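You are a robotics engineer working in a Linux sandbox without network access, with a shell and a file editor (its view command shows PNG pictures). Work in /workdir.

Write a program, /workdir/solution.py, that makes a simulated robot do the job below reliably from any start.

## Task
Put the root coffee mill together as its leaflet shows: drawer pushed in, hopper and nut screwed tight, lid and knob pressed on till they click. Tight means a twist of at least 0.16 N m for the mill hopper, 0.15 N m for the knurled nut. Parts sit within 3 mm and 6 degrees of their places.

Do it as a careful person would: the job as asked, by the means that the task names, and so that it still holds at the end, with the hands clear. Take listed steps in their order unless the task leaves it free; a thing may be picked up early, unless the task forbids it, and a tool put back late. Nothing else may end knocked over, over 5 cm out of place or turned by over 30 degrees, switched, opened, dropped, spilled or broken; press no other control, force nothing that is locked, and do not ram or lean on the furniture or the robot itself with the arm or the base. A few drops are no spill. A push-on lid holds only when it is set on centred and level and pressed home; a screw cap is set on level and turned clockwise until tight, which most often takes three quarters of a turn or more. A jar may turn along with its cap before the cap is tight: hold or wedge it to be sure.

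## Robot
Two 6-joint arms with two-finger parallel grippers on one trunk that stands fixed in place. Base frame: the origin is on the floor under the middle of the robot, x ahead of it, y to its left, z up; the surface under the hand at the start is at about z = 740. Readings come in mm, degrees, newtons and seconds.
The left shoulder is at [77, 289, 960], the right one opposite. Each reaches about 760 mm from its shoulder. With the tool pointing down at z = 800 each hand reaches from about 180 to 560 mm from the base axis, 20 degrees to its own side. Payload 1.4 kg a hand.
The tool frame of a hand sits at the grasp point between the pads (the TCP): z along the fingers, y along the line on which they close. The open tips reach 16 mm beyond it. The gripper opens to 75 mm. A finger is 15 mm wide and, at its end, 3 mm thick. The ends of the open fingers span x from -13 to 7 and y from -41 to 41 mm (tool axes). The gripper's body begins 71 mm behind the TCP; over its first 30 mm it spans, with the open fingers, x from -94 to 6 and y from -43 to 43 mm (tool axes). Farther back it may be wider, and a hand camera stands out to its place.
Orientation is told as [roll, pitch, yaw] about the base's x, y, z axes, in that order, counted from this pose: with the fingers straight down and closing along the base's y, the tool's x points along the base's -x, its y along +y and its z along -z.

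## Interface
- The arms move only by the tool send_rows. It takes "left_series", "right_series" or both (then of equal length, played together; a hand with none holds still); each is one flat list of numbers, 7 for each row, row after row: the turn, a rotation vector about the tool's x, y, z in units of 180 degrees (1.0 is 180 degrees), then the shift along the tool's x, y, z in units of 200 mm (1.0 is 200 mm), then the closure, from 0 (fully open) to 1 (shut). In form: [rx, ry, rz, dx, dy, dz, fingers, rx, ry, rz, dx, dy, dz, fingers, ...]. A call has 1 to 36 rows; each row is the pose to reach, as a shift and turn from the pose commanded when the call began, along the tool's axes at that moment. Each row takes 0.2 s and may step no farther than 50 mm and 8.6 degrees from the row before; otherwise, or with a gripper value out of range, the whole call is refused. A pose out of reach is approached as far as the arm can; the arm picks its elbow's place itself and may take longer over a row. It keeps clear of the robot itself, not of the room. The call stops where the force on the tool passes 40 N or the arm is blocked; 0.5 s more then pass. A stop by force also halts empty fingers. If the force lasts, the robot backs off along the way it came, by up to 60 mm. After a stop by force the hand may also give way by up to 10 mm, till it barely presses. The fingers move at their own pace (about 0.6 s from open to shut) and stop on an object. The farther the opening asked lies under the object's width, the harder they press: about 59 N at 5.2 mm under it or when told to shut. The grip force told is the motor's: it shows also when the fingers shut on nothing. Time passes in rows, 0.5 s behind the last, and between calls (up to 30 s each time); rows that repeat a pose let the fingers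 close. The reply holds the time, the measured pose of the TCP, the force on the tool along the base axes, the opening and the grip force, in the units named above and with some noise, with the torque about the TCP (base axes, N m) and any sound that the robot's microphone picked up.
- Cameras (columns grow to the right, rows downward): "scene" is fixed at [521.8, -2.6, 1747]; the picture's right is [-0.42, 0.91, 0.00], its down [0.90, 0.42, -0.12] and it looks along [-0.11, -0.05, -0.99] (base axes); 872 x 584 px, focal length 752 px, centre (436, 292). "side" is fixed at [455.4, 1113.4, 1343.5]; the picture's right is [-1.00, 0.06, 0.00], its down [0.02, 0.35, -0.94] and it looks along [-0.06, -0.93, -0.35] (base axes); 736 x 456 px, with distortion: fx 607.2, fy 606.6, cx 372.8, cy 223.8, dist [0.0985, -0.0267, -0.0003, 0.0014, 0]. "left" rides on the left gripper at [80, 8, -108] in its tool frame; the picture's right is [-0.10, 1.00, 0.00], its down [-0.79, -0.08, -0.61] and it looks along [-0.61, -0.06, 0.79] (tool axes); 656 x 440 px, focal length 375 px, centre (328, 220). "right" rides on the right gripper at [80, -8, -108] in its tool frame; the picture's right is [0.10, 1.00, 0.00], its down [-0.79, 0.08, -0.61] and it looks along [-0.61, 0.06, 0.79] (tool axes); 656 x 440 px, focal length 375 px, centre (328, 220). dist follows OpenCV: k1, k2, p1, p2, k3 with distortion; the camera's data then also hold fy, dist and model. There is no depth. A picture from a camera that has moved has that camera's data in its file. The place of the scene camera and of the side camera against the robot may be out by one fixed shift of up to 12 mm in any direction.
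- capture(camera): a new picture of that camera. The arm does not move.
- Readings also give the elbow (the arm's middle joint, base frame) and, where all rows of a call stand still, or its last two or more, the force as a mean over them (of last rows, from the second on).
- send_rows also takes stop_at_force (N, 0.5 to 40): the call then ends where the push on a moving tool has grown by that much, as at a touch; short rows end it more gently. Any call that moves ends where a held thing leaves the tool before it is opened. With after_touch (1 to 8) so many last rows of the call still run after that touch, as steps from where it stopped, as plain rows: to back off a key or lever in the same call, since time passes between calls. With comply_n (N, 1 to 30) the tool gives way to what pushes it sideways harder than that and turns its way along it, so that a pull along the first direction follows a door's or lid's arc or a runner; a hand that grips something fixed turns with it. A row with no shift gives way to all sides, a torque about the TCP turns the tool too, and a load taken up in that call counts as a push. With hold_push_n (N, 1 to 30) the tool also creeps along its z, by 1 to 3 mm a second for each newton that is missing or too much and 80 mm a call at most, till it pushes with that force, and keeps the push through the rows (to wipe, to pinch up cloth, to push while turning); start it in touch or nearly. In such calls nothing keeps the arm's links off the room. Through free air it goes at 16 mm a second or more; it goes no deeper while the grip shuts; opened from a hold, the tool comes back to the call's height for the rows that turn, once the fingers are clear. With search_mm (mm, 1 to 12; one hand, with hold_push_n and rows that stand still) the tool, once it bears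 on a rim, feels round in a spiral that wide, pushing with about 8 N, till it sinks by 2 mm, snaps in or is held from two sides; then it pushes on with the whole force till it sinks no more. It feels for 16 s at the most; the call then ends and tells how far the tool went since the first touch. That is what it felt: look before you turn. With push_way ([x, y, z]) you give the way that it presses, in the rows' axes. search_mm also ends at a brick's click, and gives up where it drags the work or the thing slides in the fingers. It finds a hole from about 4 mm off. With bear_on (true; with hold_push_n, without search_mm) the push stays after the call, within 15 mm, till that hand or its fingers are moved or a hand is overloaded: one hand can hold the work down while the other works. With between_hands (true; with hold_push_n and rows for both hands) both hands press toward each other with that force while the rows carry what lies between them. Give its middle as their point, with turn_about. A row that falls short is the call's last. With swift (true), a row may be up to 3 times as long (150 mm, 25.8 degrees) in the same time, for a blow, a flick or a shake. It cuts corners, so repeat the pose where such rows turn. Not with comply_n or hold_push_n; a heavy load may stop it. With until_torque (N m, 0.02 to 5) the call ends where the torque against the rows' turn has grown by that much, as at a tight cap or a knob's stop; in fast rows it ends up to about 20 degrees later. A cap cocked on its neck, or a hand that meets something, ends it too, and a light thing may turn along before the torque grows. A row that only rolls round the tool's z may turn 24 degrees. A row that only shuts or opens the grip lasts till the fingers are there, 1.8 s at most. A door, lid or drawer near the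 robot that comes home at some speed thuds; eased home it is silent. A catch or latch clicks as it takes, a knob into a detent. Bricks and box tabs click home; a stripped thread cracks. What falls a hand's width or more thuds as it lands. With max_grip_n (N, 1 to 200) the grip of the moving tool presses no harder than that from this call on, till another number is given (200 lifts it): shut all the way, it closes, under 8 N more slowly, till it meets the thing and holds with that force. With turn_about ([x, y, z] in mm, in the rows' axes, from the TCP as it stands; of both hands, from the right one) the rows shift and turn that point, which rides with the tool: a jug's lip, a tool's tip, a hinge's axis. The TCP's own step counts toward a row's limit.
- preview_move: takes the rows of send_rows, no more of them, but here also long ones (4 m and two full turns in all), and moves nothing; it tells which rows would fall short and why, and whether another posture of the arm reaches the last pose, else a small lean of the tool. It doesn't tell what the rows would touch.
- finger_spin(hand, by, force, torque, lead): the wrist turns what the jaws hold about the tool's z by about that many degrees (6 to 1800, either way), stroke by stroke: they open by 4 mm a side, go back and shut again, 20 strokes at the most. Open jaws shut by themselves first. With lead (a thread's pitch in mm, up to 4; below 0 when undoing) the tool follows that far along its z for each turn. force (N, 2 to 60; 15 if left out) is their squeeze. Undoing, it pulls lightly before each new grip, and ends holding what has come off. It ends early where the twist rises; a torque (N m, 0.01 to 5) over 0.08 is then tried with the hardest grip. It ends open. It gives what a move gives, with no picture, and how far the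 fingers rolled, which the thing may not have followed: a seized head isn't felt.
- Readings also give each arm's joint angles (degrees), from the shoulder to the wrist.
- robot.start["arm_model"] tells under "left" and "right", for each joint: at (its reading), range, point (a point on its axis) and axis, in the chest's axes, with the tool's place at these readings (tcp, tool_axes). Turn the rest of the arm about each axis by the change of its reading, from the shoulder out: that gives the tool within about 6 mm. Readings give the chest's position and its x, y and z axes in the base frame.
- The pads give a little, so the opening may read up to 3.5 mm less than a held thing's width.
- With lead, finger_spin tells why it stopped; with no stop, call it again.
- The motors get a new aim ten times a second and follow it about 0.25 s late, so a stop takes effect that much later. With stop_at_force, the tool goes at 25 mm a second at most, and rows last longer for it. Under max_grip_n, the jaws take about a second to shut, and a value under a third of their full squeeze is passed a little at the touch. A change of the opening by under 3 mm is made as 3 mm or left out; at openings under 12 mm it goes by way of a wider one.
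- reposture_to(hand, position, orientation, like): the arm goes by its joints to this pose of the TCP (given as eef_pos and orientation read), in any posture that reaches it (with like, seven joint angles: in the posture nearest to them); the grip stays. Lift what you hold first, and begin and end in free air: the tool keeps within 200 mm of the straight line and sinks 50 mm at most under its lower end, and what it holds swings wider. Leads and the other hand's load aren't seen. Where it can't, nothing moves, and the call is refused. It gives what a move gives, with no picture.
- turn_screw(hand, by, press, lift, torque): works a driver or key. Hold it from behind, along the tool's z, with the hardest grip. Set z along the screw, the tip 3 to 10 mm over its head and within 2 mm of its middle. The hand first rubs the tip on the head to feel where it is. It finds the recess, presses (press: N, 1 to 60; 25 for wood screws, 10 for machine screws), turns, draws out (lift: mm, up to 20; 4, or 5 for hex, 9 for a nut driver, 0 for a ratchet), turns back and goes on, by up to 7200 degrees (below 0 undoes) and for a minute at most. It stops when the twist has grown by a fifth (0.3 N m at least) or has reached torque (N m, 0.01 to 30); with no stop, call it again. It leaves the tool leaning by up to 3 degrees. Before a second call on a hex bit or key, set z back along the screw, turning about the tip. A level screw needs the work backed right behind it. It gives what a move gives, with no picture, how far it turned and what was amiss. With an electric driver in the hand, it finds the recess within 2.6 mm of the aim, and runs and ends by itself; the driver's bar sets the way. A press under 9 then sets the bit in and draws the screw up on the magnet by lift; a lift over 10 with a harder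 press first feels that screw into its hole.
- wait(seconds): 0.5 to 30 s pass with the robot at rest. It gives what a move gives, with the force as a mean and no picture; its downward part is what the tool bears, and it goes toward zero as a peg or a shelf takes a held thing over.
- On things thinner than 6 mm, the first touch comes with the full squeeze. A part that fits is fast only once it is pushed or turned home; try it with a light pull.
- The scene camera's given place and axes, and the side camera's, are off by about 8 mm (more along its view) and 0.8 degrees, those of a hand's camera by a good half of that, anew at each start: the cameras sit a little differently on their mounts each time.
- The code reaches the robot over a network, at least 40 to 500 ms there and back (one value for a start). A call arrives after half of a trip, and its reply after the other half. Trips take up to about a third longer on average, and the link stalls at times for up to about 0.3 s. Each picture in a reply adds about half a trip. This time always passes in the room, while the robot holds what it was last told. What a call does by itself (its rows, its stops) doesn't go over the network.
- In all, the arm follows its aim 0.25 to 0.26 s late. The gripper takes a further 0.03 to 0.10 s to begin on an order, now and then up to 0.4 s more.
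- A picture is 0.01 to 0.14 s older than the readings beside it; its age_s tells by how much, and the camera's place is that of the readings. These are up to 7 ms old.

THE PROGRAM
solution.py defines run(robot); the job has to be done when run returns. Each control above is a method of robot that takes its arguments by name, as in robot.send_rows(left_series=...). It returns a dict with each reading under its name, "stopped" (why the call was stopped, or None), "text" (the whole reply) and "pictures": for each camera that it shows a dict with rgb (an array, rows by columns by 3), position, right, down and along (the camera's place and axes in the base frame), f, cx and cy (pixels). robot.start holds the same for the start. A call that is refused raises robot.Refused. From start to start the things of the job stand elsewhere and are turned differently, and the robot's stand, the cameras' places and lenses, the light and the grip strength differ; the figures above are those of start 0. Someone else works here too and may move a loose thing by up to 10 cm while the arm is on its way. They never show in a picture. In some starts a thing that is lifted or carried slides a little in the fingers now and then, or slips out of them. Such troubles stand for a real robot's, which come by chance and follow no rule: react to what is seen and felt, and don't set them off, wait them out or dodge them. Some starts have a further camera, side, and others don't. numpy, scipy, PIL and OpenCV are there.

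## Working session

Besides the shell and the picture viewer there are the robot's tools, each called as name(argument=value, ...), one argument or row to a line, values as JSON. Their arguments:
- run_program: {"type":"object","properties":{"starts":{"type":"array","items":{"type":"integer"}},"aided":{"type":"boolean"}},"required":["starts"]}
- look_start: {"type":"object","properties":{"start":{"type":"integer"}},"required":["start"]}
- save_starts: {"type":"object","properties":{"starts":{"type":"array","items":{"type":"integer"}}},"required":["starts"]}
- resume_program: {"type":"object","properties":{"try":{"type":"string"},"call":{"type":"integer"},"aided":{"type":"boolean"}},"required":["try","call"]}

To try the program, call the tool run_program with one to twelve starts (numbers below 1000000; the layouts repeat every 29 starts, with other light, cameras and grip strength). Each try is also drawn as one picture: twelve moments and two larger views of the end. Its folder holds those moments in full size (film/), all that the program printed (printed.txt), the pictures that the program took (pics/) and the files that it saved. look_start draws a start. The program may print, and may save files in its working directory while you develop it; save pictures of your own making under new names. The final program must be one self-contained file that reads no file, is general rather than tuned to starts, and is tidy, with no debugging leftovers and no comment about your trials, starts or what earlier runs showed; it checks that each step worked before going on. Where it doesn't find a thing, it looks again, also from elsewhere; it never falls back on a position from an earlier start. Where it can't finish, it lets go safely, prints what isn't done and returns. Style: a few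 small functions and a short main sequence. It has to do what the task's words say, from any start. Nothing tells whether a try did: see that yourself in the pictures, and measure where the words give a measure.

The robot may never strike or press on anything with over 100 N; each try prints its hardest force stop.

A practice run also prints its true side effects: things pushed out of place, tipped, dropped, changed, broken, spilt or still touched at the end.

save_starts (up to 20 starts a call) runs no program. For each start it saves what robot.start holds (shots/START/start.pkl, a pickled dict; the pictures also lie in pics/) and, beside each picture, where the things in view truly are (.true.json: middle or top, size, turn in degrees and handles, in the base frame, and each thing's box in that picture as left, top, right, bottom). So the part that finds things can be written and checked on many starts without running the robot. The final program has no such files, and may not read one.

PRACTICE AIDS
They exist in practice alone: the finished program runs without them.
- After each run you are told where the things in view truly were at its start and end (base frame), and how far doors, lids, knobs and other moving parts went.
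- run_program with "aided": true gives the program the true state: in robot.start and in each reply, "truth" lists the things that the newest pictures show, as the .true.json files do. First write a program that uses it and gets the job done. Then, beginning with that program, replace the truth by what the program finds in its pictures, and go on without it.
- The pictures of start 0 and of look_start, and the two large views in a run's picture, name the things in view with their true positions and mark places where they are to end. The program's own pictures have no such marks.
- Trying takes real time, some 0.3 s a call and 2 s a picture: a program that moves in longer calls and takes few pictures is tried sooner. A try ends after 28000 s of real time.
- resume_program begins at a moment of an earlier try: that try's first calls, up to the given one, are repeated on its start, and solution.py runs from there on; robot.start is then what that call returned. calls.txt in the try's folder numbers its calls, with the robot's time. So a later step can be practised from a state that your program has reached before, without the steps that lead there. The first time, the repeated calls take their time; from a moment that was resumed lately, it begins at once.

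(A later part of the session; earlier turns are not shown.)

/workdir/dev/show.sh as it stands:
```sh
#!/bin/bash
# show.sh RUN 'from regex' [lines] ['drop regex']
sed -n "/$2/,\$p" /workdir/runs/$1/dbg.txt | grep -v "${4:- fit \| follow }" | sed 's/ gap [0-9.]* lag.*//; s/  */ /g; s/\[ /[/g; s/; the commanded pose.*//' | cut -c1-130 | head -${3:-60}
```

```bash
cd /workdir; sed -n 12,40p dev/ov.py; OMP_NUM_THREADS=1 python3 dev/ov.py 032_start2 15 17 70 72 -c2
```

```text
    for x in a[1:]:
        if x.isdigit(): ns.append(int(x))
        elif ':' in x: lo,hi=map(int,x.split(':')); ns+=[n for n in range(lo,min(hi+1,len(L))) if L[n][2]['pictures']]
        else: ns+=sorted({f['n'] for f in F if x in('all',f['name'])})
    z=float(opt.get('z') or 1)
    for n in ns:
        im=cv2.imdecode(np.frombuffer(list(L[n][2]['pictures'].values())[0]['rgb'],np.uint8),1); h,w=im.shape[:2]
        cx,cy=map(int,opt['c'].split(',')) if 'c' in opt else (w/2,h/2)
        W,H=(int(opt['w']),int(opt['w'])) if 'w' in opt else (656,440)
        M=np.array([[z,0,W/2-z*cx],[0,z,H/2-z*cy]]); im=cv2.warpAffine(im,M,(W,H),flags=cv2.INTER_CUBIC); k=0
        for f in F:
            if f['n']==n and f['count'] and 'n' not in opt:
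                for px,col in list(zip(f['px'],((255,128,0),(0,255,0) if f['name']=='mill' else (255,0,255))))[0 if 'g' in opt else 1:]:
                    for u in px*z+M[:,2]:
                        if 0<=u[0]<W-1 and 0<=u[1]<H-1: im[int(round(u[1])),int(round(u[0]))]=col
                k+=1; cv2.putText(im,f"{f['name']} {f['support']:.2f}",(3,14+14*k),0,0.45,(0,255,255),1)
        cv2.putText(im,str(n),(3,14),0,0.5,(255,255,255),1); ims.append(im)
    rd.sheet(ims,int(opt.get('k') or min(len(ims),3)),scale=float(opt.get('s') or 1),bgr=True)Traceback (most recent call last):
  File "/workdir/dev/ov.py", line 19, in <module>
    cx,cy=map(int,opt['c'].split(',')) if 'c' in opt else (w/2,h/2)
    ^^^^^
ValueError: not enough values to unpack (expected 2, got 1)
```

View /tmp/a.png

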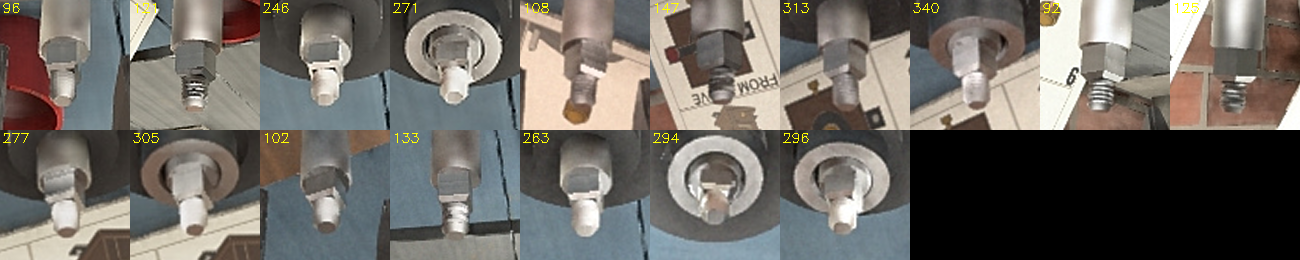

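```bash
cd /workdir; OMP_NUM_THREADS=1 python3 dev/ov.py 032_start2 15 17 70 72 -k2
```

```text
(no output)
```

View /tmp/a.png

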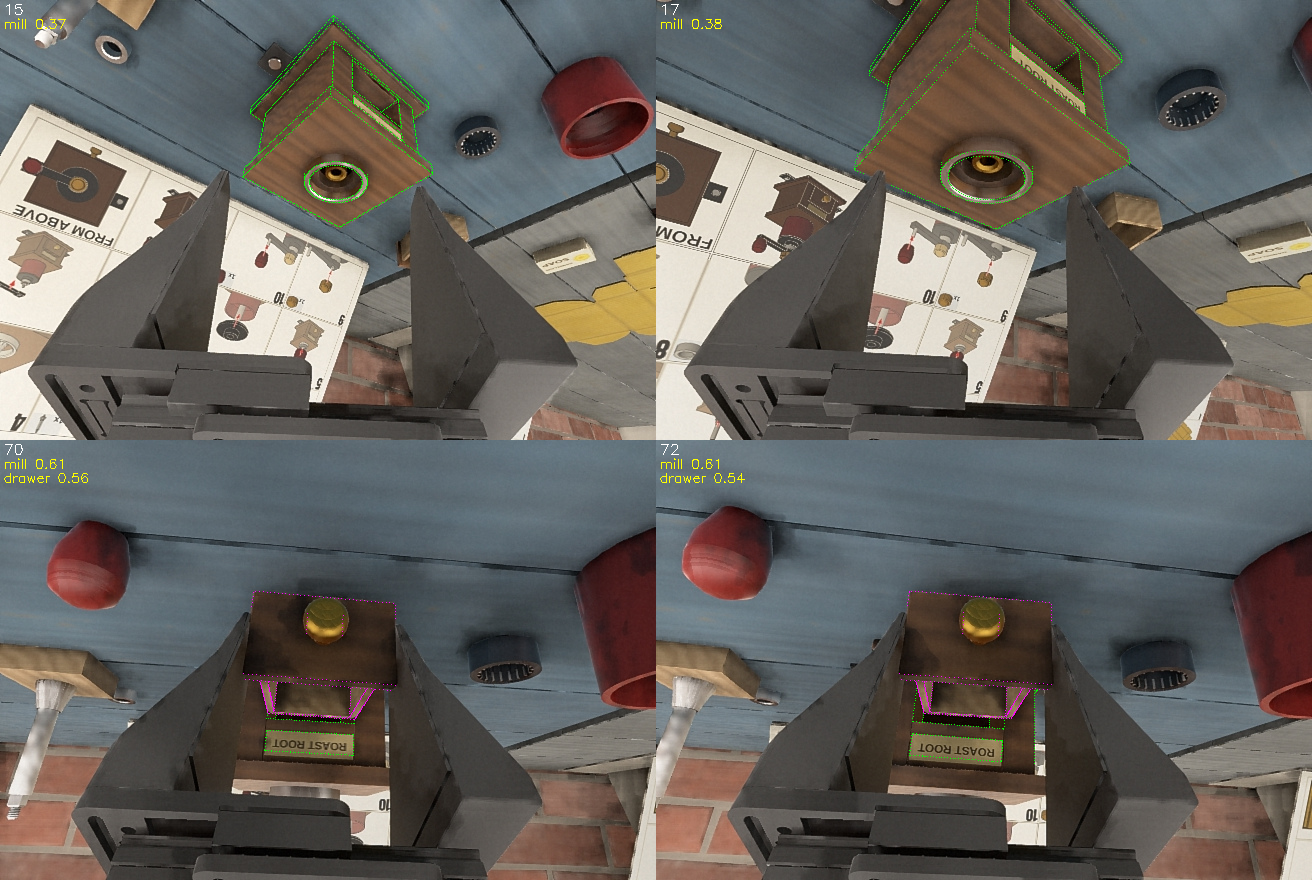

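```bash
cd /workdir; cat src/2_shapes.py | sed -n 95,207p; OMP_NUM_THREADS=1 python3 dev/ov.py 032_start2 70 72 113 116 -k2 -z3 -c315,265; cp /tmp/a.png /tmp/b.png; OMP_NUM_THREADS=1 python3 dev/ov.py 031_start2 78 80 -k2 -z3 -c315,265
```

```text
def middle_of(shape):
    corners = corners_of(shape)
    return (corners.min(0) + corners.max(0)) / 2


def resting(shape, place, turns):
    """Poses of a shape that rests on the table with its middle over a place, turned like these poses."""
    poses = shift_by(-turns[..., :3, 3]) @ turns @ shift_by(-middle_of(shape))
    return shift(*place[:2], TABLE - apply(poses, corners_of(shape))[..., 2].min(-1)) @ poses


def line(a, b, step=1.5):
    """Points along a line, each with its direction."""
    a, b = np.array(a, float), np.array(b, float)
    count = max(2, int(norm(b - a) / step))
    points = a + np.outer((np.arange(count) + 0.5) / count, b - a)
    return np.c_[points, np.tile((b - a) / norm(b - a), (count, 1))]


def circle(radius, z, x=0.0, count=None):
    angle = np.linspace(0, 2 * np.pi, count or int(4.5 * radius + 8), endpoint=False)
    cos, sin = np.cos(angle), np.sin(angle)
    return np.c_[x + radius * cos, radius * sin, z + 0 * cos, -sin, cos, 0 * cos]


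def lathe(colour, profile):
    """A smooth body from (z, radius) pairs."""
    return [Round(colour, (z0, z1), (r0, r1)) for (z0, r0), (z1, r1) in zip(profile, profile[1:])]


def hidden(points, eye, things):
    """Which points the (shape, pose) pairs hide from the eye."""
    result = np.zeros(len(points), bool)
    for shape, pose in things:
        local = apply(inv(pose), points)
        rays = apply(inv(pose), [eye]) - local + 1e-7
        for solid in shape:
            result |= solid.hides(local, rays)
    return result


def outline(shape, eye):
    """Edge points of a shape with their directions; seams between flush boxes are left out."""
    boxes = [solid for solid in shape if isinstance(solid, Box)]
    found = [edge for solid in shape if not isinstance(solid, Box) for edge in solid.edges(eye)]
    if boxes:
        edges = np.vstack([edge for box in boxes for edge in box.edges(eye)])
        a, b = np.roll(edges[:, 3:], 1, 1) * 0.05, np.roll(edges[:, 3:], 2, 1) * 0.05
        filled = sum(np.any([box.holds(edges[:, :3] + step) for box in boxes], 0).astype(int)
                     for step in (a + b, a - b, b - a, -a - b))
        found.append(edges[filled % 2 == 1])
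    return np.vstack(found)


BODY = [Box('wood', (-53.9, 53.9), (-53.9, 53.9), (0, 7.6)), Box('wood', (-44, 44), (-26, 26), (7.6, 11.2)),
        Box('wood', (-44, 44), (-44, -26), (7.6, 70.4)), Box('wood', (-44, 44), (26, 44), (7.6, 70.4)),
        Box('wood', (-44, -34), (-26, 26), (11.2, 45.2)), Box('wood', (-44, 44), (-26, 26), (45.2, 70.4)),
        Box('wood', (44, 44.2), (-25.3, 25.3), (52, 63.7)), Box('wood', (-50, 50), (-50, 50), (70.4, 80)),
        Round('steel', (80, 87.9), (23.05, 23.05), 'th', 19.2)]
LUGS = [Box('iron', (-11, 11), (-75, -53), (0, 2)), Box('iron', (-11, 11), (53, 75), (0, 2))]
BLOCK = [Box('wood', (-28, 28), (-28, 28), (0, 16.7))]
LEAFLET, LEAFLET_LEAN = [Box('paper', (-150, 0), (-210, 210), (0, 320))], spin('y', -34)
SHELF = [Box('dark', (-80, 160), (-410, 410), (TABLE, 893))]
PIN = 65.5    # from the spindle to the crank's pin
SHAPES = {
    'drawer': [Box('wood', (-49, 25.2), (-25, -21.5), (0, 30)), Box('wood', (-49, 25.2), (21.5, 25), (0, 30)),
               Box('wood', (-49, -45.2), (-21.5, 21.5), (0, 30)), Box('wood', (-45.2, 25.2), (-21.5, 21.5), (0, 3.5)),
               Box('wood', (25.2, 31.7), (-29, 29), (0, 35.6)), Round('gold', (13, 23), (6.5, 6.5), x=42)],
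    'spindle': [Round('steel', (0, 16.4), (4, 4), 'b'), Round('steel', (16.4, 34), (12.3, 7.3), 'bt'),
                Round('steel', (34, 89.3), (6, 6), 'bt'), Box('steel', (-3.6, 3.6), (-3.6, 3.6), (89.3, 95.4)),
                Round('steel', (96.2, 102.3), (2.9, 2.9), 'b'), Round('steel', (102.3, 103.5), (2.9, 2), 't')],
    'burr': [Round('iron', (0, 16), (18.9, 18.9), 'bthu', 14.9)],
    'hopper': [Round('red', (0, 20), (29, 29), 'bu', 23.3), Round('red', (20, 50), (29, 29), 'th', 26)],
    'lid': [Round('iron', (0, 4.7), (25.6, 25.6), 'bu', 6.3), Round('iron', (4.7, 8.7), (29, 29), 'bt', 6.3),
            Round('iron', (8.7, 17.7), (13, 13), 'bth', 6.3)],
    'spacer': [Round('steel', (0, 9), (11.1, 11.1), 'bthu', 7.1)],
    'crank': [Box('iron', (-10, -3.85), (-10, 10), (0, 7.8)), Box('iron', (3.85, 10), (-10, 10), (0, 7.8)),
              Box('iron', (-3.85, 3.85), (-10, -3.85), (0, 7.8)), Box('iron', (-3.85, 3.85), (3.85, 10), (0, 7.8)),
              Box('iron', (10, 74), (-6.2, 6.2), (0.9, 6.9)), Round('steel', (6.9, 22), (3, 3), 'b', x=PIN),
              Round('steel', (22, 25.5), (3, 2), 't', x=PIN)],
    'nut': [Round('gold', (0, 10.8), (12.4, 12.4), 'btu', 3.3), Round('gold', (10.8, 13), (8.9, 7.8), 'b'),
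            *lathe('gold', [(13, 7.8), (15.5, 5.6), (17, 1.5)])],
    'knob': [Round('red', (0, 6), (8.7, 10.4), 'bu', 3.3),
             *lathe('red', [(6, 10.4), (12, 12.2), (17, 12.5), (21, 12), (24, 11.4), (27, 9.2), (29.2, 3)])],
}

# One finger as the hand camera sees it, in tool axes, y counted from its pad.
FINGER = np.array([(-46, 2, -30), (-7.9, -0.3, 13.1), (4.6, 0.3, 16.2), (6, 2.6, 15.3), (5.9, 7.5, -11.8),
                   (6.2, 23.2, -50.3), (6.2, 24, -70), (6.2, 0, -70), (-60, 0, -45)])
RAIL = np.array([(x, y, z) for x in (7, -10) for y in (-70, 70) for z in (-56, -90)])
SHUT_HAND = [Box('dark', (-20, 7), (-7, 7), (-5, 16)), Box('dark', (-47, 7), (-16, 16), (-30, -5)),
             Box('dark', (-94, 7), (-25, 25), (-55, -30)), Box('dark', (-94, 7), (-47, 47), (-260, -55)),
             Box('dark', (7, 108), (-25, 25), (-140, -95))]
MOUNT = {side: shift(79.85, 7.95 * sign, -108.2) @ spin('z', 90 + 5.6 * sign) @ spin('x', -37.72)
         for side, sign in (('left', 1), ('right', -1))}


def fingers(gap):
    return [(FINGER + (0, gap / 2, 0)) * (1, sign, 1) for sign in (-1, 1)]


def hand_points(gap, mount):
    """Points on the hand in tool axes, and the room that each needs."""
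    levels = np.array([-15, -7, 2, 12, 22, 32, 42, 52])
    front, thick = np.interp(levels, (-15, 30, 52), (-9, -47, -92)), np.interp(levels, (-15, 12, 52), (3.5, 7.5, 24))
    finger = [(x, sign * (gap / 2 + y), -z) for z, far, outer in zip(levels, front, thick) for sign in (-1, 1)
              for x in np.linspace(6, far, int(3 - far / 14)) for y in (0, outer)]
    palm = [(x, y, -71) for x in np.linspace(-94, 6, 7) for y in np.linspace(-45, 45, 7)]
    wrist = [circle(radius, z, -44, 12)[:, :3] for radius, z in ((45, -100), (35, -140), (50, -190), (50, -240))]
    camera = apply(mount, Box('dark', (-11, 11), (-11, 11), (-24, -2)).corners())
    points = np.vstack([finger, palm, *wrist, camera, [(x, 0, -114) for x in range(0, 80, 15)]])
    return points, np.where(np.arange(len(points)) < len(finger), 1.0, 4.0)
```

View /tmp/b.png

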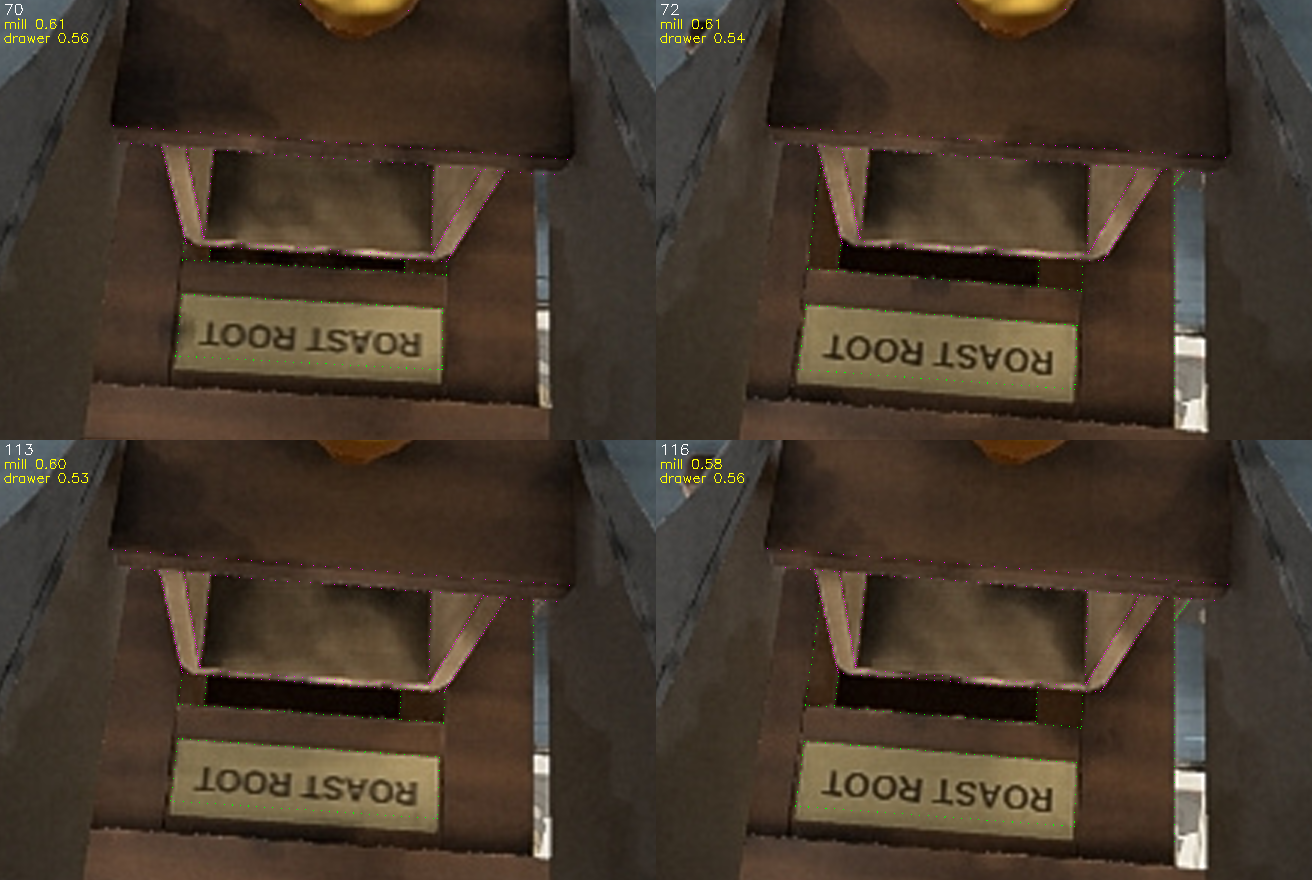

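View /tmp/a.png

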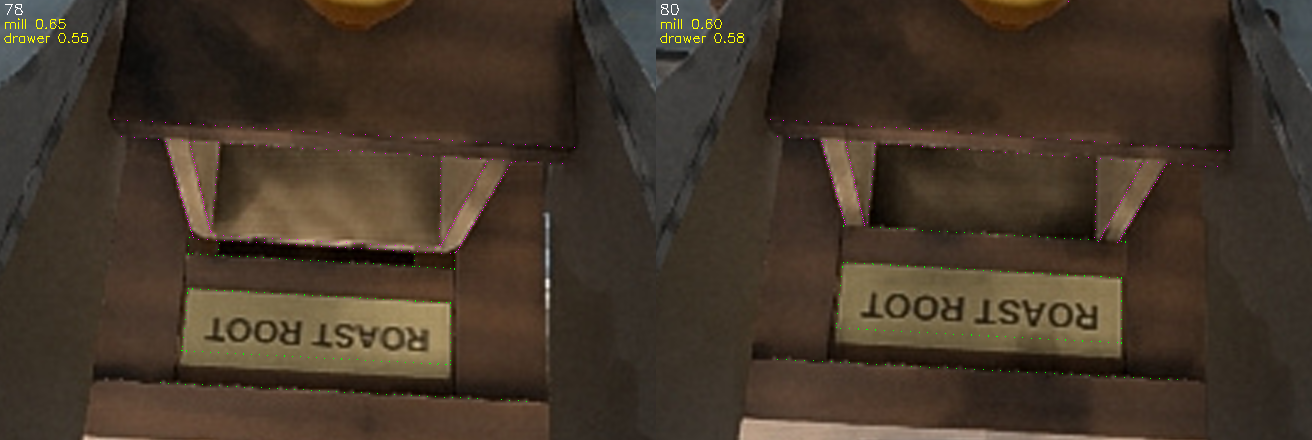

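```bash
cd /workdir; dev/show.sh 032_start7 'STEP set_on spindle' 230
```

```text
[61] t=189 STEP set_on spindle
[61] CARRY spindle right pitch 30 30 cost 1.9 tip 55 SEAT
[66] t=210 take
[75] t=237 lower spindle
[76] AT [3.1 4.1 93.5] [0. 1.3] yaw -105.3
[77] AT [3. 3.7 93.9] [0. 1.2] yaw -105.4
[79] AT [-0.2 0.6 87.6] [-0. -0.1] yaw -105.0
[81] AT [-0.2 0.5 74.3] [0.1 0.7] yaw -105.0
[83] AT [-0.3 -0.4 64. ] [0.1 -0.3] yaw -105.0
[83] t=270 leave spindle
[86] t=277 check spindle
[87] SEEN spindle [-0.3 -0.3 64.3] [-0.1 -0.1] yaw -105.2
[87] t=277 STEP set_on burr
[87] CARRY burr right pitch 38 38 cost 3.7 tip 7 SEAT
[89] t=284 take
[99] EVENT {'stopped': 'stopped in row 9 (right hand): the held thing left the tool
[99] TROUBLE the right arm did not arrive: stopped in row 9 (right hand): the held thing left the tool
[99] t=311 recover
[102] t=320 survey
[105] DOUBTFUL {'burr'}
[111] EXAM burr True [553.8 15.7 748. ] -> [555. 13.3 748. ] tilt 0
[111] CARRY burr right pitch 38 38 cost 4.4 tip 7 SEAT
[116] t=378 take
[126] EVENT {'stopped': 'stopped in row 6 (right hand): the held thing left the tool
[126] TROUBLE the right arm did not arrive: stopped in row 6 (right hand): the held thing left the tool
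[126] t=403 recover
[129] t=411 survey
[132] DOUBTFUL {'burr'}
[138] EXAM burr True [552.9 12.6 748. ] -> [554.3 9.8 748. ] tilt 0
[138] CARRY burr right pitch 38 38 cost 4.5 tip 7 SEAT
[143] t=469 take
[156] t=509 lower burr
[157] AT [1.3 -0.3 181.5] [-0.5 0.5] yaw -104.9
[158] AT [1.3 -0.3 181.5] [-0.4 0.4] yaw -104.9
[160] AT [-1.8 2.5 95.8] [-0.3 0.4] yaw -105.1
[162] AT [-2. 0.1 99.8] [-0.2 0.1] yaw -105.1
[163] AT [-2. -0. 99.8] [-0.1 -0. ] yaw -105.1
[165] AT [-0.3 1.1 94. ] [-0.1 0.4] yaw -105.1
[167] AT [1.1 2.6 91.5] [0.1 0.6] yaw -105.0
[169] AT [0.2 1.2 92.5] [0. 0.3] yaw -105.0
[171] AT [-0.5 -0.4 94.9] [0. 0.1] yaw -104.9
[173] AT [0.2 -0.2 86.4] [0. -0.] yaw -104.8
[173] LEAN
[175] AT [-0.2 -1. 82.6] [0. 0.1] yaw -104.9
[177] AT [-0.9 -2.5 82.5] [-0.1 -0.7] yaw -104.8
[177] t=558 leave burr
[180] t=566 check burr
[181] SEEN burr [-0.9 -2.1 80. ] [-0.2 -1. ] yaw -104.8
[183] SEEN burr [-1. -2. 79.3] [-0.3 -1.1] yaw -104.8
[183] t=572 STEP screw_hopper hopper
[183] CARRY hopper left pitch 53 53 cost 6.4 tip 22 SEAT
[188] t=594 take
[202] t=635 lower hopper
[203] AT [1.3 4.8 171.2] [1.3 0.6] yaw -120.4
[204] AT [1. 4.8 171.3] [1.3 0.5] yaw -120.4
[206] AT [0.8 1. 97.2] [0.1 -0.1] yaw -120.7
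[207] AT [0.7 0.9 97.3] [0.1 -0.1] yaw -120.7
[209] AT [-1.3 -0.5 93.4] [-0.3 0.1] yaw -120.0
[211] AT [1.1 -0.1 88.5] [0.5 0.6] yaw -119.9
[213] AT [-1.6 -1.1 97.6] [-0.6 -0.3] yaw -119.8
[215] AT [-0. -1.1 92.3] [-0. -0.3] yaw -119.9
[217] AT [-0.8 -0.1 95.1] [-0.2 0. ] yaw -120.1
[219] AT [0.1 -0.1 85.4] [0.1 0.5] yaw -119.9
[220] EVENT {'stopped': 'stopped in row 9 (left hand): the torque grew by the amount asked
[220] TWIST True T [0. -18. -11.] F [1.1, -1.1, 0.7] lag [0. 0. 0. 0. 0. 0.] gap 57.4
[220] t=678 leave hopper
[224] t=688 tighten right 38 105 6.3
[226] t=699 reach hopper
[230] SEEN hopper [-0.1 0.5 85.1] [-0.1 0.2] yaw -146.8
[232] SEEN hopper [-0. 0.2 85. ] [-0.3 -0. ] yaw -146.8
[234] TWIST False T [-13. 7. 12.] F [-7.2, -4.4, 0.6] lag [0.1 0.9 -1.6 1.2 -0.4 0.9] gap 57.7
[237] SEEN hopper [0. 0.1 84.7] [-0.4 -0.1] yaw -146.8
[240] TWIST False T [-23. 5. 17.] F [-9.7, -5.7, -0.9] lag [0. 0.9 -1.8 1.6 -0.5 1.5] gap 56.8
[243] SEEN hopper [0. 0. 84.1] [-0.4 -0.1] yaw -146.8
[245] TWIST False T [-15. 25. 10.] F [-5.7, -3.9, -0.1] lag [0.1 1.1 -1.9 1.5 -0.8 1.5] gap 57.6
[248] SEEN hopper [0. 0. 83.6] [-0.3 -0.2] yaw -146.8
[250] EVENT {'stopped': 'stopped in row 4 (right hand): the torque grew by the amount asked
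[250] TWIST True T [14. -2. -14.] F [-4.7, -0.2, 0.4] lag [0. 0. 0. 0. 0. 0.] gap 57.4
[254] SEEN hopper [0. 0. 83.5] [-0.4 -0.2] yaw -146.8
[256] PULL 0.13 yaw -106.8
[257] PULL 0.14 yaw -109.1
[258] PULL 0.18 yaw -111.8
[259] PULL 0.15 yaw -114.9
[260] PULL 0.14 yaw -117.9
[261] PULL 0.11 yaw -120.6
[262] PULL 0.13 yaw -123.4
[263] PULL 0.14 yaw -126.1
[264] PULL 0.17 yaw -129.2
[265] PULL 0.13 yaw -132.3
[266] PULL 0.17 yaw -135.0
[267] PULL 0.12 yaw -138.1
[268] PULL 0.13 yaw -141.0
[269] PULL 0.13 yaw -143.5
[270] PULL 0.15 yaw -147.0
[271] PULL 0.17 yaw -149.5
[272] PULL 0.15 yaw -152.3
[273] PULL 0.17 yaw -155.1
[274] PULL 0.17 yaw -158.0
[275] PULL 0.12 yaw -161.0
[276] PULL 0.13 yaw -164.0
[280] SEEN hopper [0.1 -0. 83.2] [-0.4 -0.2] yaw -146.8
[282] EVENT {'stopped': 'stopped in row 3 (right hand): the torque grew by the amount asked
[282] TWIST True T [16. 31. -17.] F [-10.6, -1.2, 0.3] lag [0. 0. 0. 0. 0. 0.] gap 57.8
[286] SEEN hopper [0.1 -0.1 83. ] [-0.4 -0.1] yaw -146.8
[288] PULL 0.12 yaw -106.2
[289] PULL 0.15 yaw -108.7
[290] PULL 0.15 yaw -111.7
[291] PULL 0.14 yaw -114.8
[292] PULL 0.11 yaw -117.3
[293] PULL 0.14 yaw -120.3
[294] PULL 0.19 yaw -123.2
[295] PULL 0.11 yaw -126.0
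[296] PULL 0.14 yaw -128.8
[297] PULL 0.12 yaw -131.7
[298] PULL 0.13 yaw -135.1
[299] PULL 0.14 yaw -137.6
[300] PULL 0.14 yaw -140.7
[301] PULL 0.15 yaw -143.4
[302] PULL 0.15 yaw -146.3
[303] PULL 0.14 yaw -149.3
[304] PULL 0.12 yaw -152.0
[305] PULL 0.11 yaw -155.1
[306] PULL 0.14 yaw -157.8
[307] PULL 0.12 yaw -160.9
[308] PULL 0.15 yaw -163.5
[312] SEEN hopper [0.1 -0.1 82.7] [-0.3 -0.2] yaw -146.8
[314] TWIST False T [-17. -1. 15.] F [-11.2, -6.2, 0.4] lag [0.1 0.6 -1. 0.8 -0.6 1.2] gap 57.7
[317] SEEN hopper [0.1 -0.1 82.1] [-0.4 -0.2] yaw -146.8
[319] TWIST False T [-28. 19. 14.] F [-8.7, -5.8, -0.3] lag [0.1 0.8 -1.3 1. -1.1 1.6] gap 57.1
[322] SEEN hopper [0.1 -0.1 81.7] [-0.4 -0.2] yaw -146.8
[325] TWIST False T [-22. 18. 15.] F [-7.1, -3.7, -0.3] lag [0.3 0.9 -1.5 1.3 -1.3 1.9] gap 57.6
[328] SEEN hopper [0.1 -0.1 81.1] [-0.4 -0.1] yaw -146.8
[330] TWIST False T [-25. 10. 12.] F [-8.1, -4.3, 0.0] lag [0.1 1.1 -1.9 1.4 -0.6 1.7] gap 57.5
[333] SEEN hopper [0.1 0. 80.6] [-0.3 -0.2] yaw -146.8
[336] EVENT {'stopped': 'stopped in row 19 (right hand): the torque grew by the amount asked
[336] TWIST True T [16. -1. -6.] F [4.9, 1.7, 1.7] lag [0. 0. 0. 0. 0. 0.] gap 57.6
[340] SEEN hopper [0.1 -0.1 80. ] [-0.3 -0.2] yaw -146.8
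[342] PULL 0.52 yaw -105.8
[344] t=965 leave hopper
[345] t=970 check hopper
[346] SEEN hopper [0.1 -0.2 80. ] [-0.1 -0.1] yaw -146.8
[346] t=970 STEP press_on lid
[346] CARRY lid right pitch 30 30 cost 2.5 tip 10 SEAT
[348] t=977 take
[358] t=1007 lower lid
[359] AT [7.7 -7.3 176.7] [0.2 0.2] yaw -119.9
[360] AT [7.7 -7.3 176.7] [0.2 0.2] yaw -119.9
[362] AT [2.3 0.8 165.3] [-0.2 1. ] yaw -119.8
[364] AT [0.2 1.4 170.1] [-0. 0.7] yaw -120.0
[366] AT [-0.7 0.1 173.4] [-0. 0.2] yaw -120.1
[368] AT [-0.7 0.5 161.5] [-0.1 0.2] yaw -120.1
[370] AT [-0.4 0.5 157.2] [0. 0.1] yaw -120.0
[372] AT [-1.5 0.8 150.3] [0. 0.] yaw -120.1
[374] AT [-0.9 2.3 142.5] [-0. 0.3] yaw -120.1
[376] AT [-0.3 -0.1 126.8] [0.3 -0.7] yaw -119.9
[378] PRESS [0.2 0.7 126.2] [0.3 -0.5] yaw -119.8 F [4.6, 2.4, 3.9]
[379] PRESS [0.5 1.3 125.4] [0.3 -0.3] yaw -119.9 F [5.2, 2.6, 7.9]
[380] PRESS [0.4 2.3 124.8] [0.2 -0.2] yaw -119.8 F [2.3, 1.3, 10.5]
[381] PRESS [1.5 3.7 123.6] [0.2 0.2] yaw -119.8 F [4.5, 2.8, 16.8]
[382] PRESS [2.1 5.9 121.9] [0.1 0.5] yaw -119.9 F [2.5, 1.8, 19.6]
[383] PRESS [2.5 7.2 120.4] [0.1 0.8] yaw -119.9 F [1.5, 0.8, 21.9]
[384] EVENT {'stopped': 'stopped in row 4 (right hand): the arm was blocked
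[384] PRESS [0.6 0.3 125.5] [0.4 -0.7] yaw -119.8 F [3.8, 1.4, 3.5]
[384] TROUBLE the lid does not click
[384] t=1063 recover
[386] t=1070 put_down
[391] t=1088 survey
[393] DOUBTFUL {'lid'}
[399] EXAM lid True [364.9 -300.6 748.9] -> [370.4 -298.6 748.9] tilt 0
[399] CARRY lid right pitch 30 30 cost 2.5 tip 10 SEAT
[401] t=1125 take
[411] t=1154 lower lid
[412] AT [7.5 -23. 165.9] [1.9 -0.8] yaw -119.6
[413] AT [7. -26.8 158. ] [1.3 -0.9] yaw -119.2
[415] AT [4.1 4.9 162.1] [0.1 1.3] yaw -119.4
[417] AT [-1. 0.8 175. ] [-0.2 0. ] yaw -120.0
[419] AT [-0.2 1.3 176.1] [0.1 0.1] yaw -120.1
[421] AT [0.6 0.5 175.4] [-0.1 0.2] yaw -120.0
[423] AT [0.3 3.9 164.6] [0.1 0.4] yaw -120.2
[425] AT [-0.1 3.7 157.5] [0. 0.3] yaw -120.2
[427] AT [-0.2 3.8 151.2] [0.1 0.4] yaw -120.2
[429] AT [-1. 2.8 144. ] [-0. 0.2] yaw -120.1
[431] AT [0.2 3.2 130.4] [0.1 -0.5] yaw -120.1
[433] PRESS [-0.7 4.6 129.9] [0. -0.6] yaw -120.1 F [7.0, 2.0, 4.5]
[434] PRESS [-0.5 5.6 129.1] [0.1 -0.7] yaw -120.2 F [7.9, 3.4, 9.9]
[435] PRESS [-0.4 6.3 127.8] [0.1 -0.7] yaw -120.2 F [5.4, 2.3, 11.8]
[436] PRESS [0.1 7.6 126.1] [-0. -0.5] yaw -120.2 F [6.0, 2.7, 16.1]
[437] PRESS [0.3 8.2 125.5] [-0.1 -0.5] yaw -120.1 F [1.6, 1.4, 17.5]
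[438] PRESS [1.5 10.5 123. ] [-0.2 0. ] yaw -120.1 F [4.5, 2.5, 22.1]
[439] EVENT {'stopped': 'stopped in row 4 (right hand): the arm was blocked
[439] PRESS [-0.6 3.6 127.5] [0.1 -1.4] yaw -120.1 F [3.3, 2.2, 4.2]
[439] TROUBLE the lid does not click
[439] t=1215 recover
[441] t=1223 put_down
[446] t=1240 survey
[448] DOUBTFUL {'lid'}
[454] EXAM lid False [362.3 -307.3 748.9] -> [362.3 -307.3 748.9] tilt 0
[458] EXAM lid True [363.2 -305.7 748.9] -> [364.9 -305.2 748.9] tilt 0
[458] CARRY lid right pitch 30 30 cost 2.6 tip 10 SEAT
[460] t=1302 take
[470] t=1331 lower lid
[471] AT [4.1 -26.4 163.9] [2.3 -1.6] yaw -120.3
[472] AT [4.2 -26.5 163.9] [2.2 -1.6] yaw -120.4
[474] AT [4. -16.1 163.3] [0.6 -0.5] yaw -119.6
[476] AT [5. -1.7 162.9] [0.1 0.6] yaw -119.8
[478] AT [4.6 10.4 157.6] [-0.2 3. ] yaw -119.9
[480] AT [3.5 8. 159.4] [-0.2 2.5] yaw -119.9
[482] AT [0.3 1.5 166.8] [-0. 0.7] yaw -120.2
[485] AT [0.8 2.1 156.9] [0.1 0.4] yaw -119.9
[487] AT [0.7 2.1 150.7] [0.1 -0. ] yaw -120.0
[489] AT [0.6 2.4 144.4] [-0. 0.2] yaw -119.8
[491] AT [0. 2.8 130.4] [-0. -0.5] yaw -119.9
[493] PRESS [-0.1 4. 130.3] [0. -0.9] yaw -119.9 F [5.7, 2.8, 3.5]
[494] PRESS [0.1 4.6 129.4] [-0. -0.9] yaw -119.9 F [8.2, 3.1, 9.3]
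[495] PRESS [0.6 5.8 128.1] [-0.1 -0.9] yaw -119.9 F [7.0, 3.6, 12.6]
[496] PRESS [0.8 6.6 126.6] [-0.1 -0.9] yaw -119.9 F [0.2, 0.8, 12.3]
[497] EVENT {'stopped': 'stopped in row 4 (right hand): the arm was blocked
[497] PRESS [-0.2 2.3 128.7] [0. -1.9] yaw -119.9 F [1.4, 0.7, 1.4]
[497] TROUBLE the lid does not click
[497] t=1393 recover
[499] t=1400 put_down
[504] t=1418 survey
[506] DOUBTFUL {'lid'}
[510] EXAM lid False [354.5 -316.4 748.9] -> [354.5 -316.4 748.9] tilt 0
[514] EXAM lid True [357.9 -315. 748.9] -> [359.5 -313.7 748.9] tilt 0
[514] CARRY lid right pitch 30 30 cost 2.5 tip 10 SEAT
[516] t=1465 take
[527] t=1498 lower lid
[528] AT [17.9 -42.4 132.2] [4.2 -0.2] yaw -119.0
[529] AT [17.9 -42.4 132.2] [4.2 -0.2] yaw -119.0
```

View /workdir/runs/032_start7/film.png

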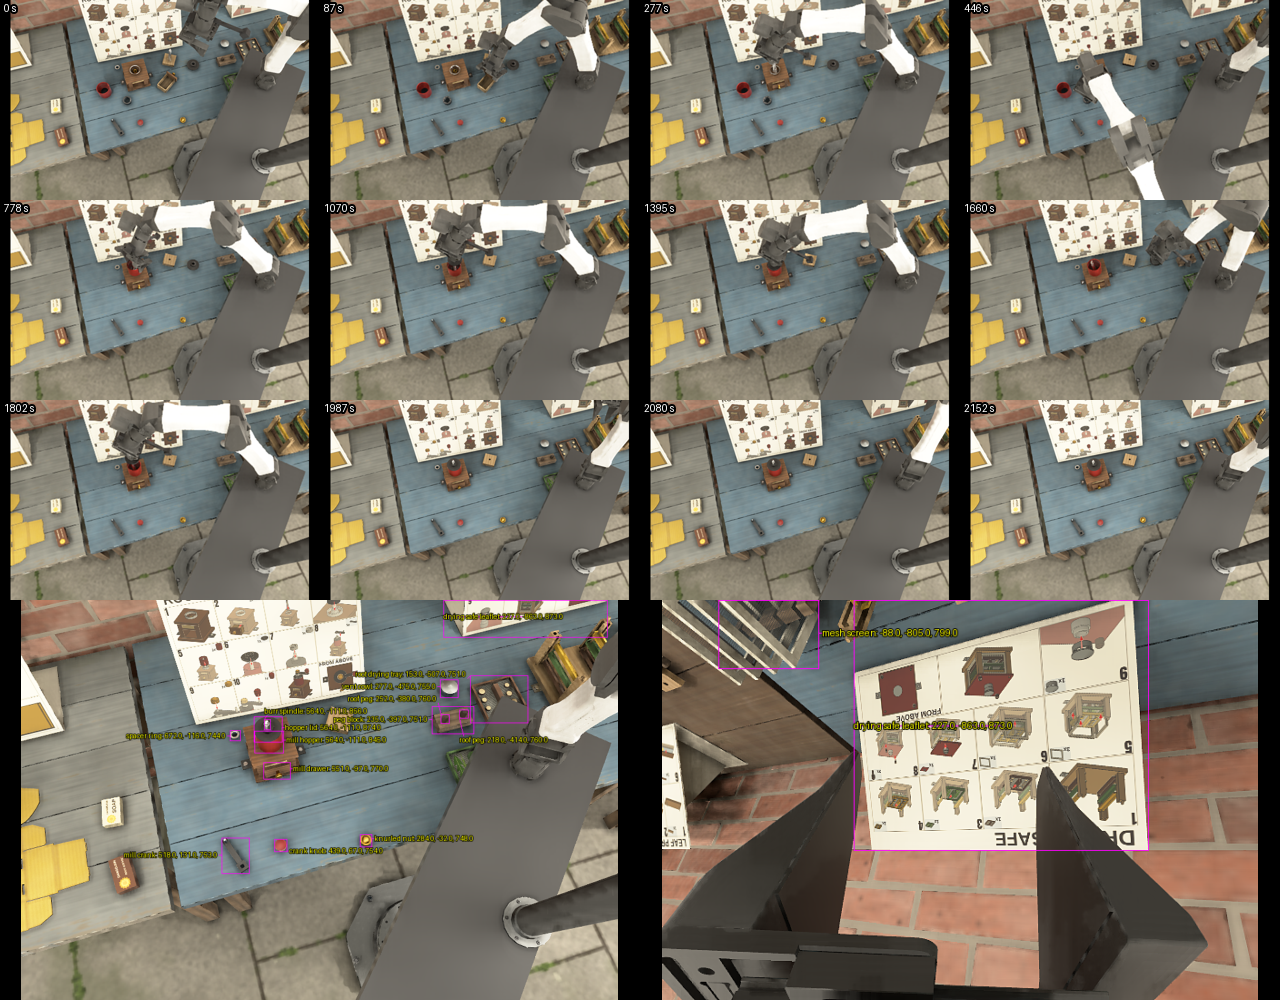

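```bash
cd /workdir; cat dev/rd.py; grep -n "def press" -A22 /tmp/src_v3/8_job.py | head -60; sed -n 1,127p src/1_geometry.py
```

```text
import pickle,cv2,numpy as np,glob
np.set_printoptions(precision=2,suppress=True,linewidth=170)
def load(run,img=True):
    p=glob.glob(f'/workdir/runs/{run:03d}_*')[0] if isinstance(run,int) else run
    f=open(p+'/log.pkl','rb'); L=[]
    while True:
        try: n,kw,o=pickle.load(f)
        except EOFError: break
        for c,pc in o.get('pictures',{}).items():
            if img: pc['rgb']=np.ascontiguousarray(cv2.imdecode(np.frombuffer(pc['rgb'],np.uint8),1)[...,::-1])
        L.append((n,kw,o))
    return L
def sheet(ims,cols,path='/tmp/a.png',scale=1,bgr=False):
    h=max(i.shape[0] for i in ims); w=max(i.shape[1] for i in ims)
    rows=(len(ims)+cols-1)//cols; S=np.zeros((h*rows,w*cols,3),np.uint8)
    for k,i in enumerate(ims): S[k//cols*h:k//cols*h+i.shape[0],k%cols*w:k%cols*w+i.shape[1]]=i
    if scale!=1: S=cv2.resize(S,None,fx=scale,fy=scale,interpolation=cv2.INTER_AREA if scale<1 else cv2.INTER_CUBIC)
    cv2.imwrite(path,S if bgr else S[...,::-1])
141:def press_on(hands, name):
142-    """Sets a part on and presses it, harder and harder, till it clicks."""
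143-    bring(hands, name)
144-    arm = hands.arm
145-    rest, place = arm.command, arm.pose @ hands.in_hand
146-    for force in range(4, 45, 4):
147-        stopped = arm.play(np.linspace(arm.command, rest + arm.preload(-force * UP, hands.in_hand), 5)[1:])
148-        gone = difference(arm.pose @ hands.in_hand, place)
149-        if stopped or arm.reply.get('heard') or norm(gone[:2]) > 15 or gone[2] < -20:
150-            break
151-    if not stopped:
152-        arm.play(np.linspace(arm.command, rest, 8)[1:])
153-    hands.locate()
154-    leave(hands, name)
155-    check(hands, name, SEATS[name][0])
156-
157-
158-def slide_in(hands, name):
159-    """Slides the drawer in as far as the grip allows, then pushes it home with the fingertips."""
160-    bench, out = hands.bench, hands.bench.mill[:3, 0]
161-    home = shift(19, 0, 11.2)
162-    if name not in bench.fitted:
163-        fetch(hands, name)
"""Assembles the root coffee mill.

The scene camera finds the mill and its parts. The hand cameras fit edge models of them, which
also tells how far each arm truly is from its readings. Lengths are in mm, angles in degrees.
"""
from dataclasses import dataclass
from operator import itemgetter

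import cv2
import numpy as np
from numpy.linalg import inv, norm
from scipy.spatial.transform import Rotation

TABLE = 740.0
UP = np.array([0, 0, 1.0])
first = itemgetter(0)


class Trouble(Exception):
    """A step did not work."""


# ---------------------------------------------------------------- frames and kinematics

def shift(x=0.0, y=0.0, z=0.0):
    """4x4 translation; takes arrays too."""
    xyz = np.stack(np.broadcast_arrays(x, y, z), -1)
    pose = np.tile(np.eye(4), xyz.shape[:-1] + (1, 1))
    pose[..., :3, 3] = xyz
    return pose


def shift_by(vectors):
    return shift(*np.moveaxis(vectors, -1, 0))


def spin(axis, angle):
    """4x4 rotation about 'x', 'y' or 'z'; takes an array of angles too."""
    i, j = {'x': (1, 2), 'y': (2, 0), 'z': (0, 1)}[axis]
    angle = np.radians(angle)
    pose = np.tile(np.eye(4), angle.shape + (1, 1))
    pose[..., i, i] = pose[..., j, j] = np.cos(angle)
    pose[..., j, i], pose[..., i, j] = np.sin(angle), -np.sin(angle)
    return pose


def from_vector(vector):
    """Pose from a shift and a rotation vector."""
    pose = shift(*vector[:3])
    pose[:3, :3] = Rotation.from_rotvec(vector[3:], degrees=True).as_matrix()
    return pose


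def to_vector(pose):
    return np.concatenate([pose[..., :3, 3], Rotation.from_matrix(pose[..., :3, :3]).as_rotvec(degrees=True)], -1)


def difference(goal, pose):
    """Shift and turn from a pose to a goal, in base axes."""
    return np.concatenate([(goal - pose)[..., :3, 3], to_vector(goal @ inv(pose))[..., 3:]], -1)


def apply(pose, points):
    return np.asarray(points) @ np.swapaxes(pose[..., :3, :3], -1, -2) + pose[..., None, :3, 3]


def upright(x, y, z=TABLE, yaw=0.0):
    return shift(x, y, z) @ spin('z', yaw)


def bearing(vector):
    return np.degrees(np.arctan2(vector[..., 1], vector[..., 0]))


def yaw_of(pose):
    return bearing(pose[..., :2, 0])


def tilt_of(pose):
    return np.degrees(np.arccos(np.clip(pose[..., 2, 2], -1, 1)))


def stands(pose):
    return tilt_of(pose) < 25


def wrap(angle, period=360):
    return (angle + period / 2) % period - period / 2


DOWN = spin('y', 180)
SHOULDER = {'left': np.array([60.0, 300.0, 960.0]), 'right': np.array([60.0, -300.0, 960.0])}
UPPER_ARM, FOREARM, STRAIGHT_ELBOW = 264.0, np.hypot(245, 60), 13.76
WRIST, WRIST_TO_TCP = 74.1, shift(44, 0, 166.2)
JOINT_LOW = np.array([-140, -80, 26, -87, -87, -117])    # with a straighter elbow, friction reads as a large force
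JOINT_HIGH = np.array([140, 115, 170, 87, 87, 117])


def forward(side, q):
    """TCP pose at these six joint angles."""
    q = np.moveaxis(q, -1, 0)
    return (shift(*SHOULDER[side]) @ spin('z', q[0]) @ shift(20) @ spin('y', q[1]) @ shift(z=UPPER_ARM)
            @ spin('y', q[2] - 90) @ shift(245, 0, 60) @ spin('y', q[3] - 90) @ shift(z=-WRIST)
            @ spin('x', q[4]) @ spin('z', -q[5]) @ DOWN @ WRIST_TO_TCP)


def inverse(side, pose):
    """Joint angles for TCP poses; an elbow under STRAIGHT_ELBOW tells how far a pose is out of reach."""
    wrist = (pose @ inv(WRIST_TO_TCP))[..., :3, 3] - SHOULDER[side]
    base = bearing(wrist)
    local = spin('z', -base) @ pose
    lean = np.arctan2(local[..., 0, 2], -local[..., 2, 2])
    out = norm(wrist[..., :2], axis=-1) - 20 - WRIST * np.sin(lean)
    up = wrist[..., 2] + WRIST * np.cos(lean)
    cosine = (out ** 2 + up ** 2 - UPPER_ARM ** 2 - FOREARM ** 2) / (2 * UPPER_ARM * FOREARM)
    bend = np.arccos(np.clip(cosine, -1, 1))
    shoulder = np.degrees(np.arctan2(out, up) - np.arctan2(FOREARM * np.sin(bend), UPPER_ARM + FOREARM * np.cos(bend)))
    elbow = np.degrees(bend) + STRAIGHT_ELBOW - 100 * np.maximum(cosine - 1, 0)
    hand = spin('y', np.degrees(lean)) @ local
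    return np.stack([base, shoulder, elbow, 180 - shoulder - elbow - np.degrees(lean),
                     np.degrees(np.arcsin(np.clip(local[..., 1, 2], -1, 1))),
                     np.degrees(np.arctan2(hand[..., 0, 1], -hand[..., 0, 0]))], -1)


def room_to_limits(q):
    return np.minimum(q - JOINT_LOW, JOINT_HIGH - q).min(-1)
```

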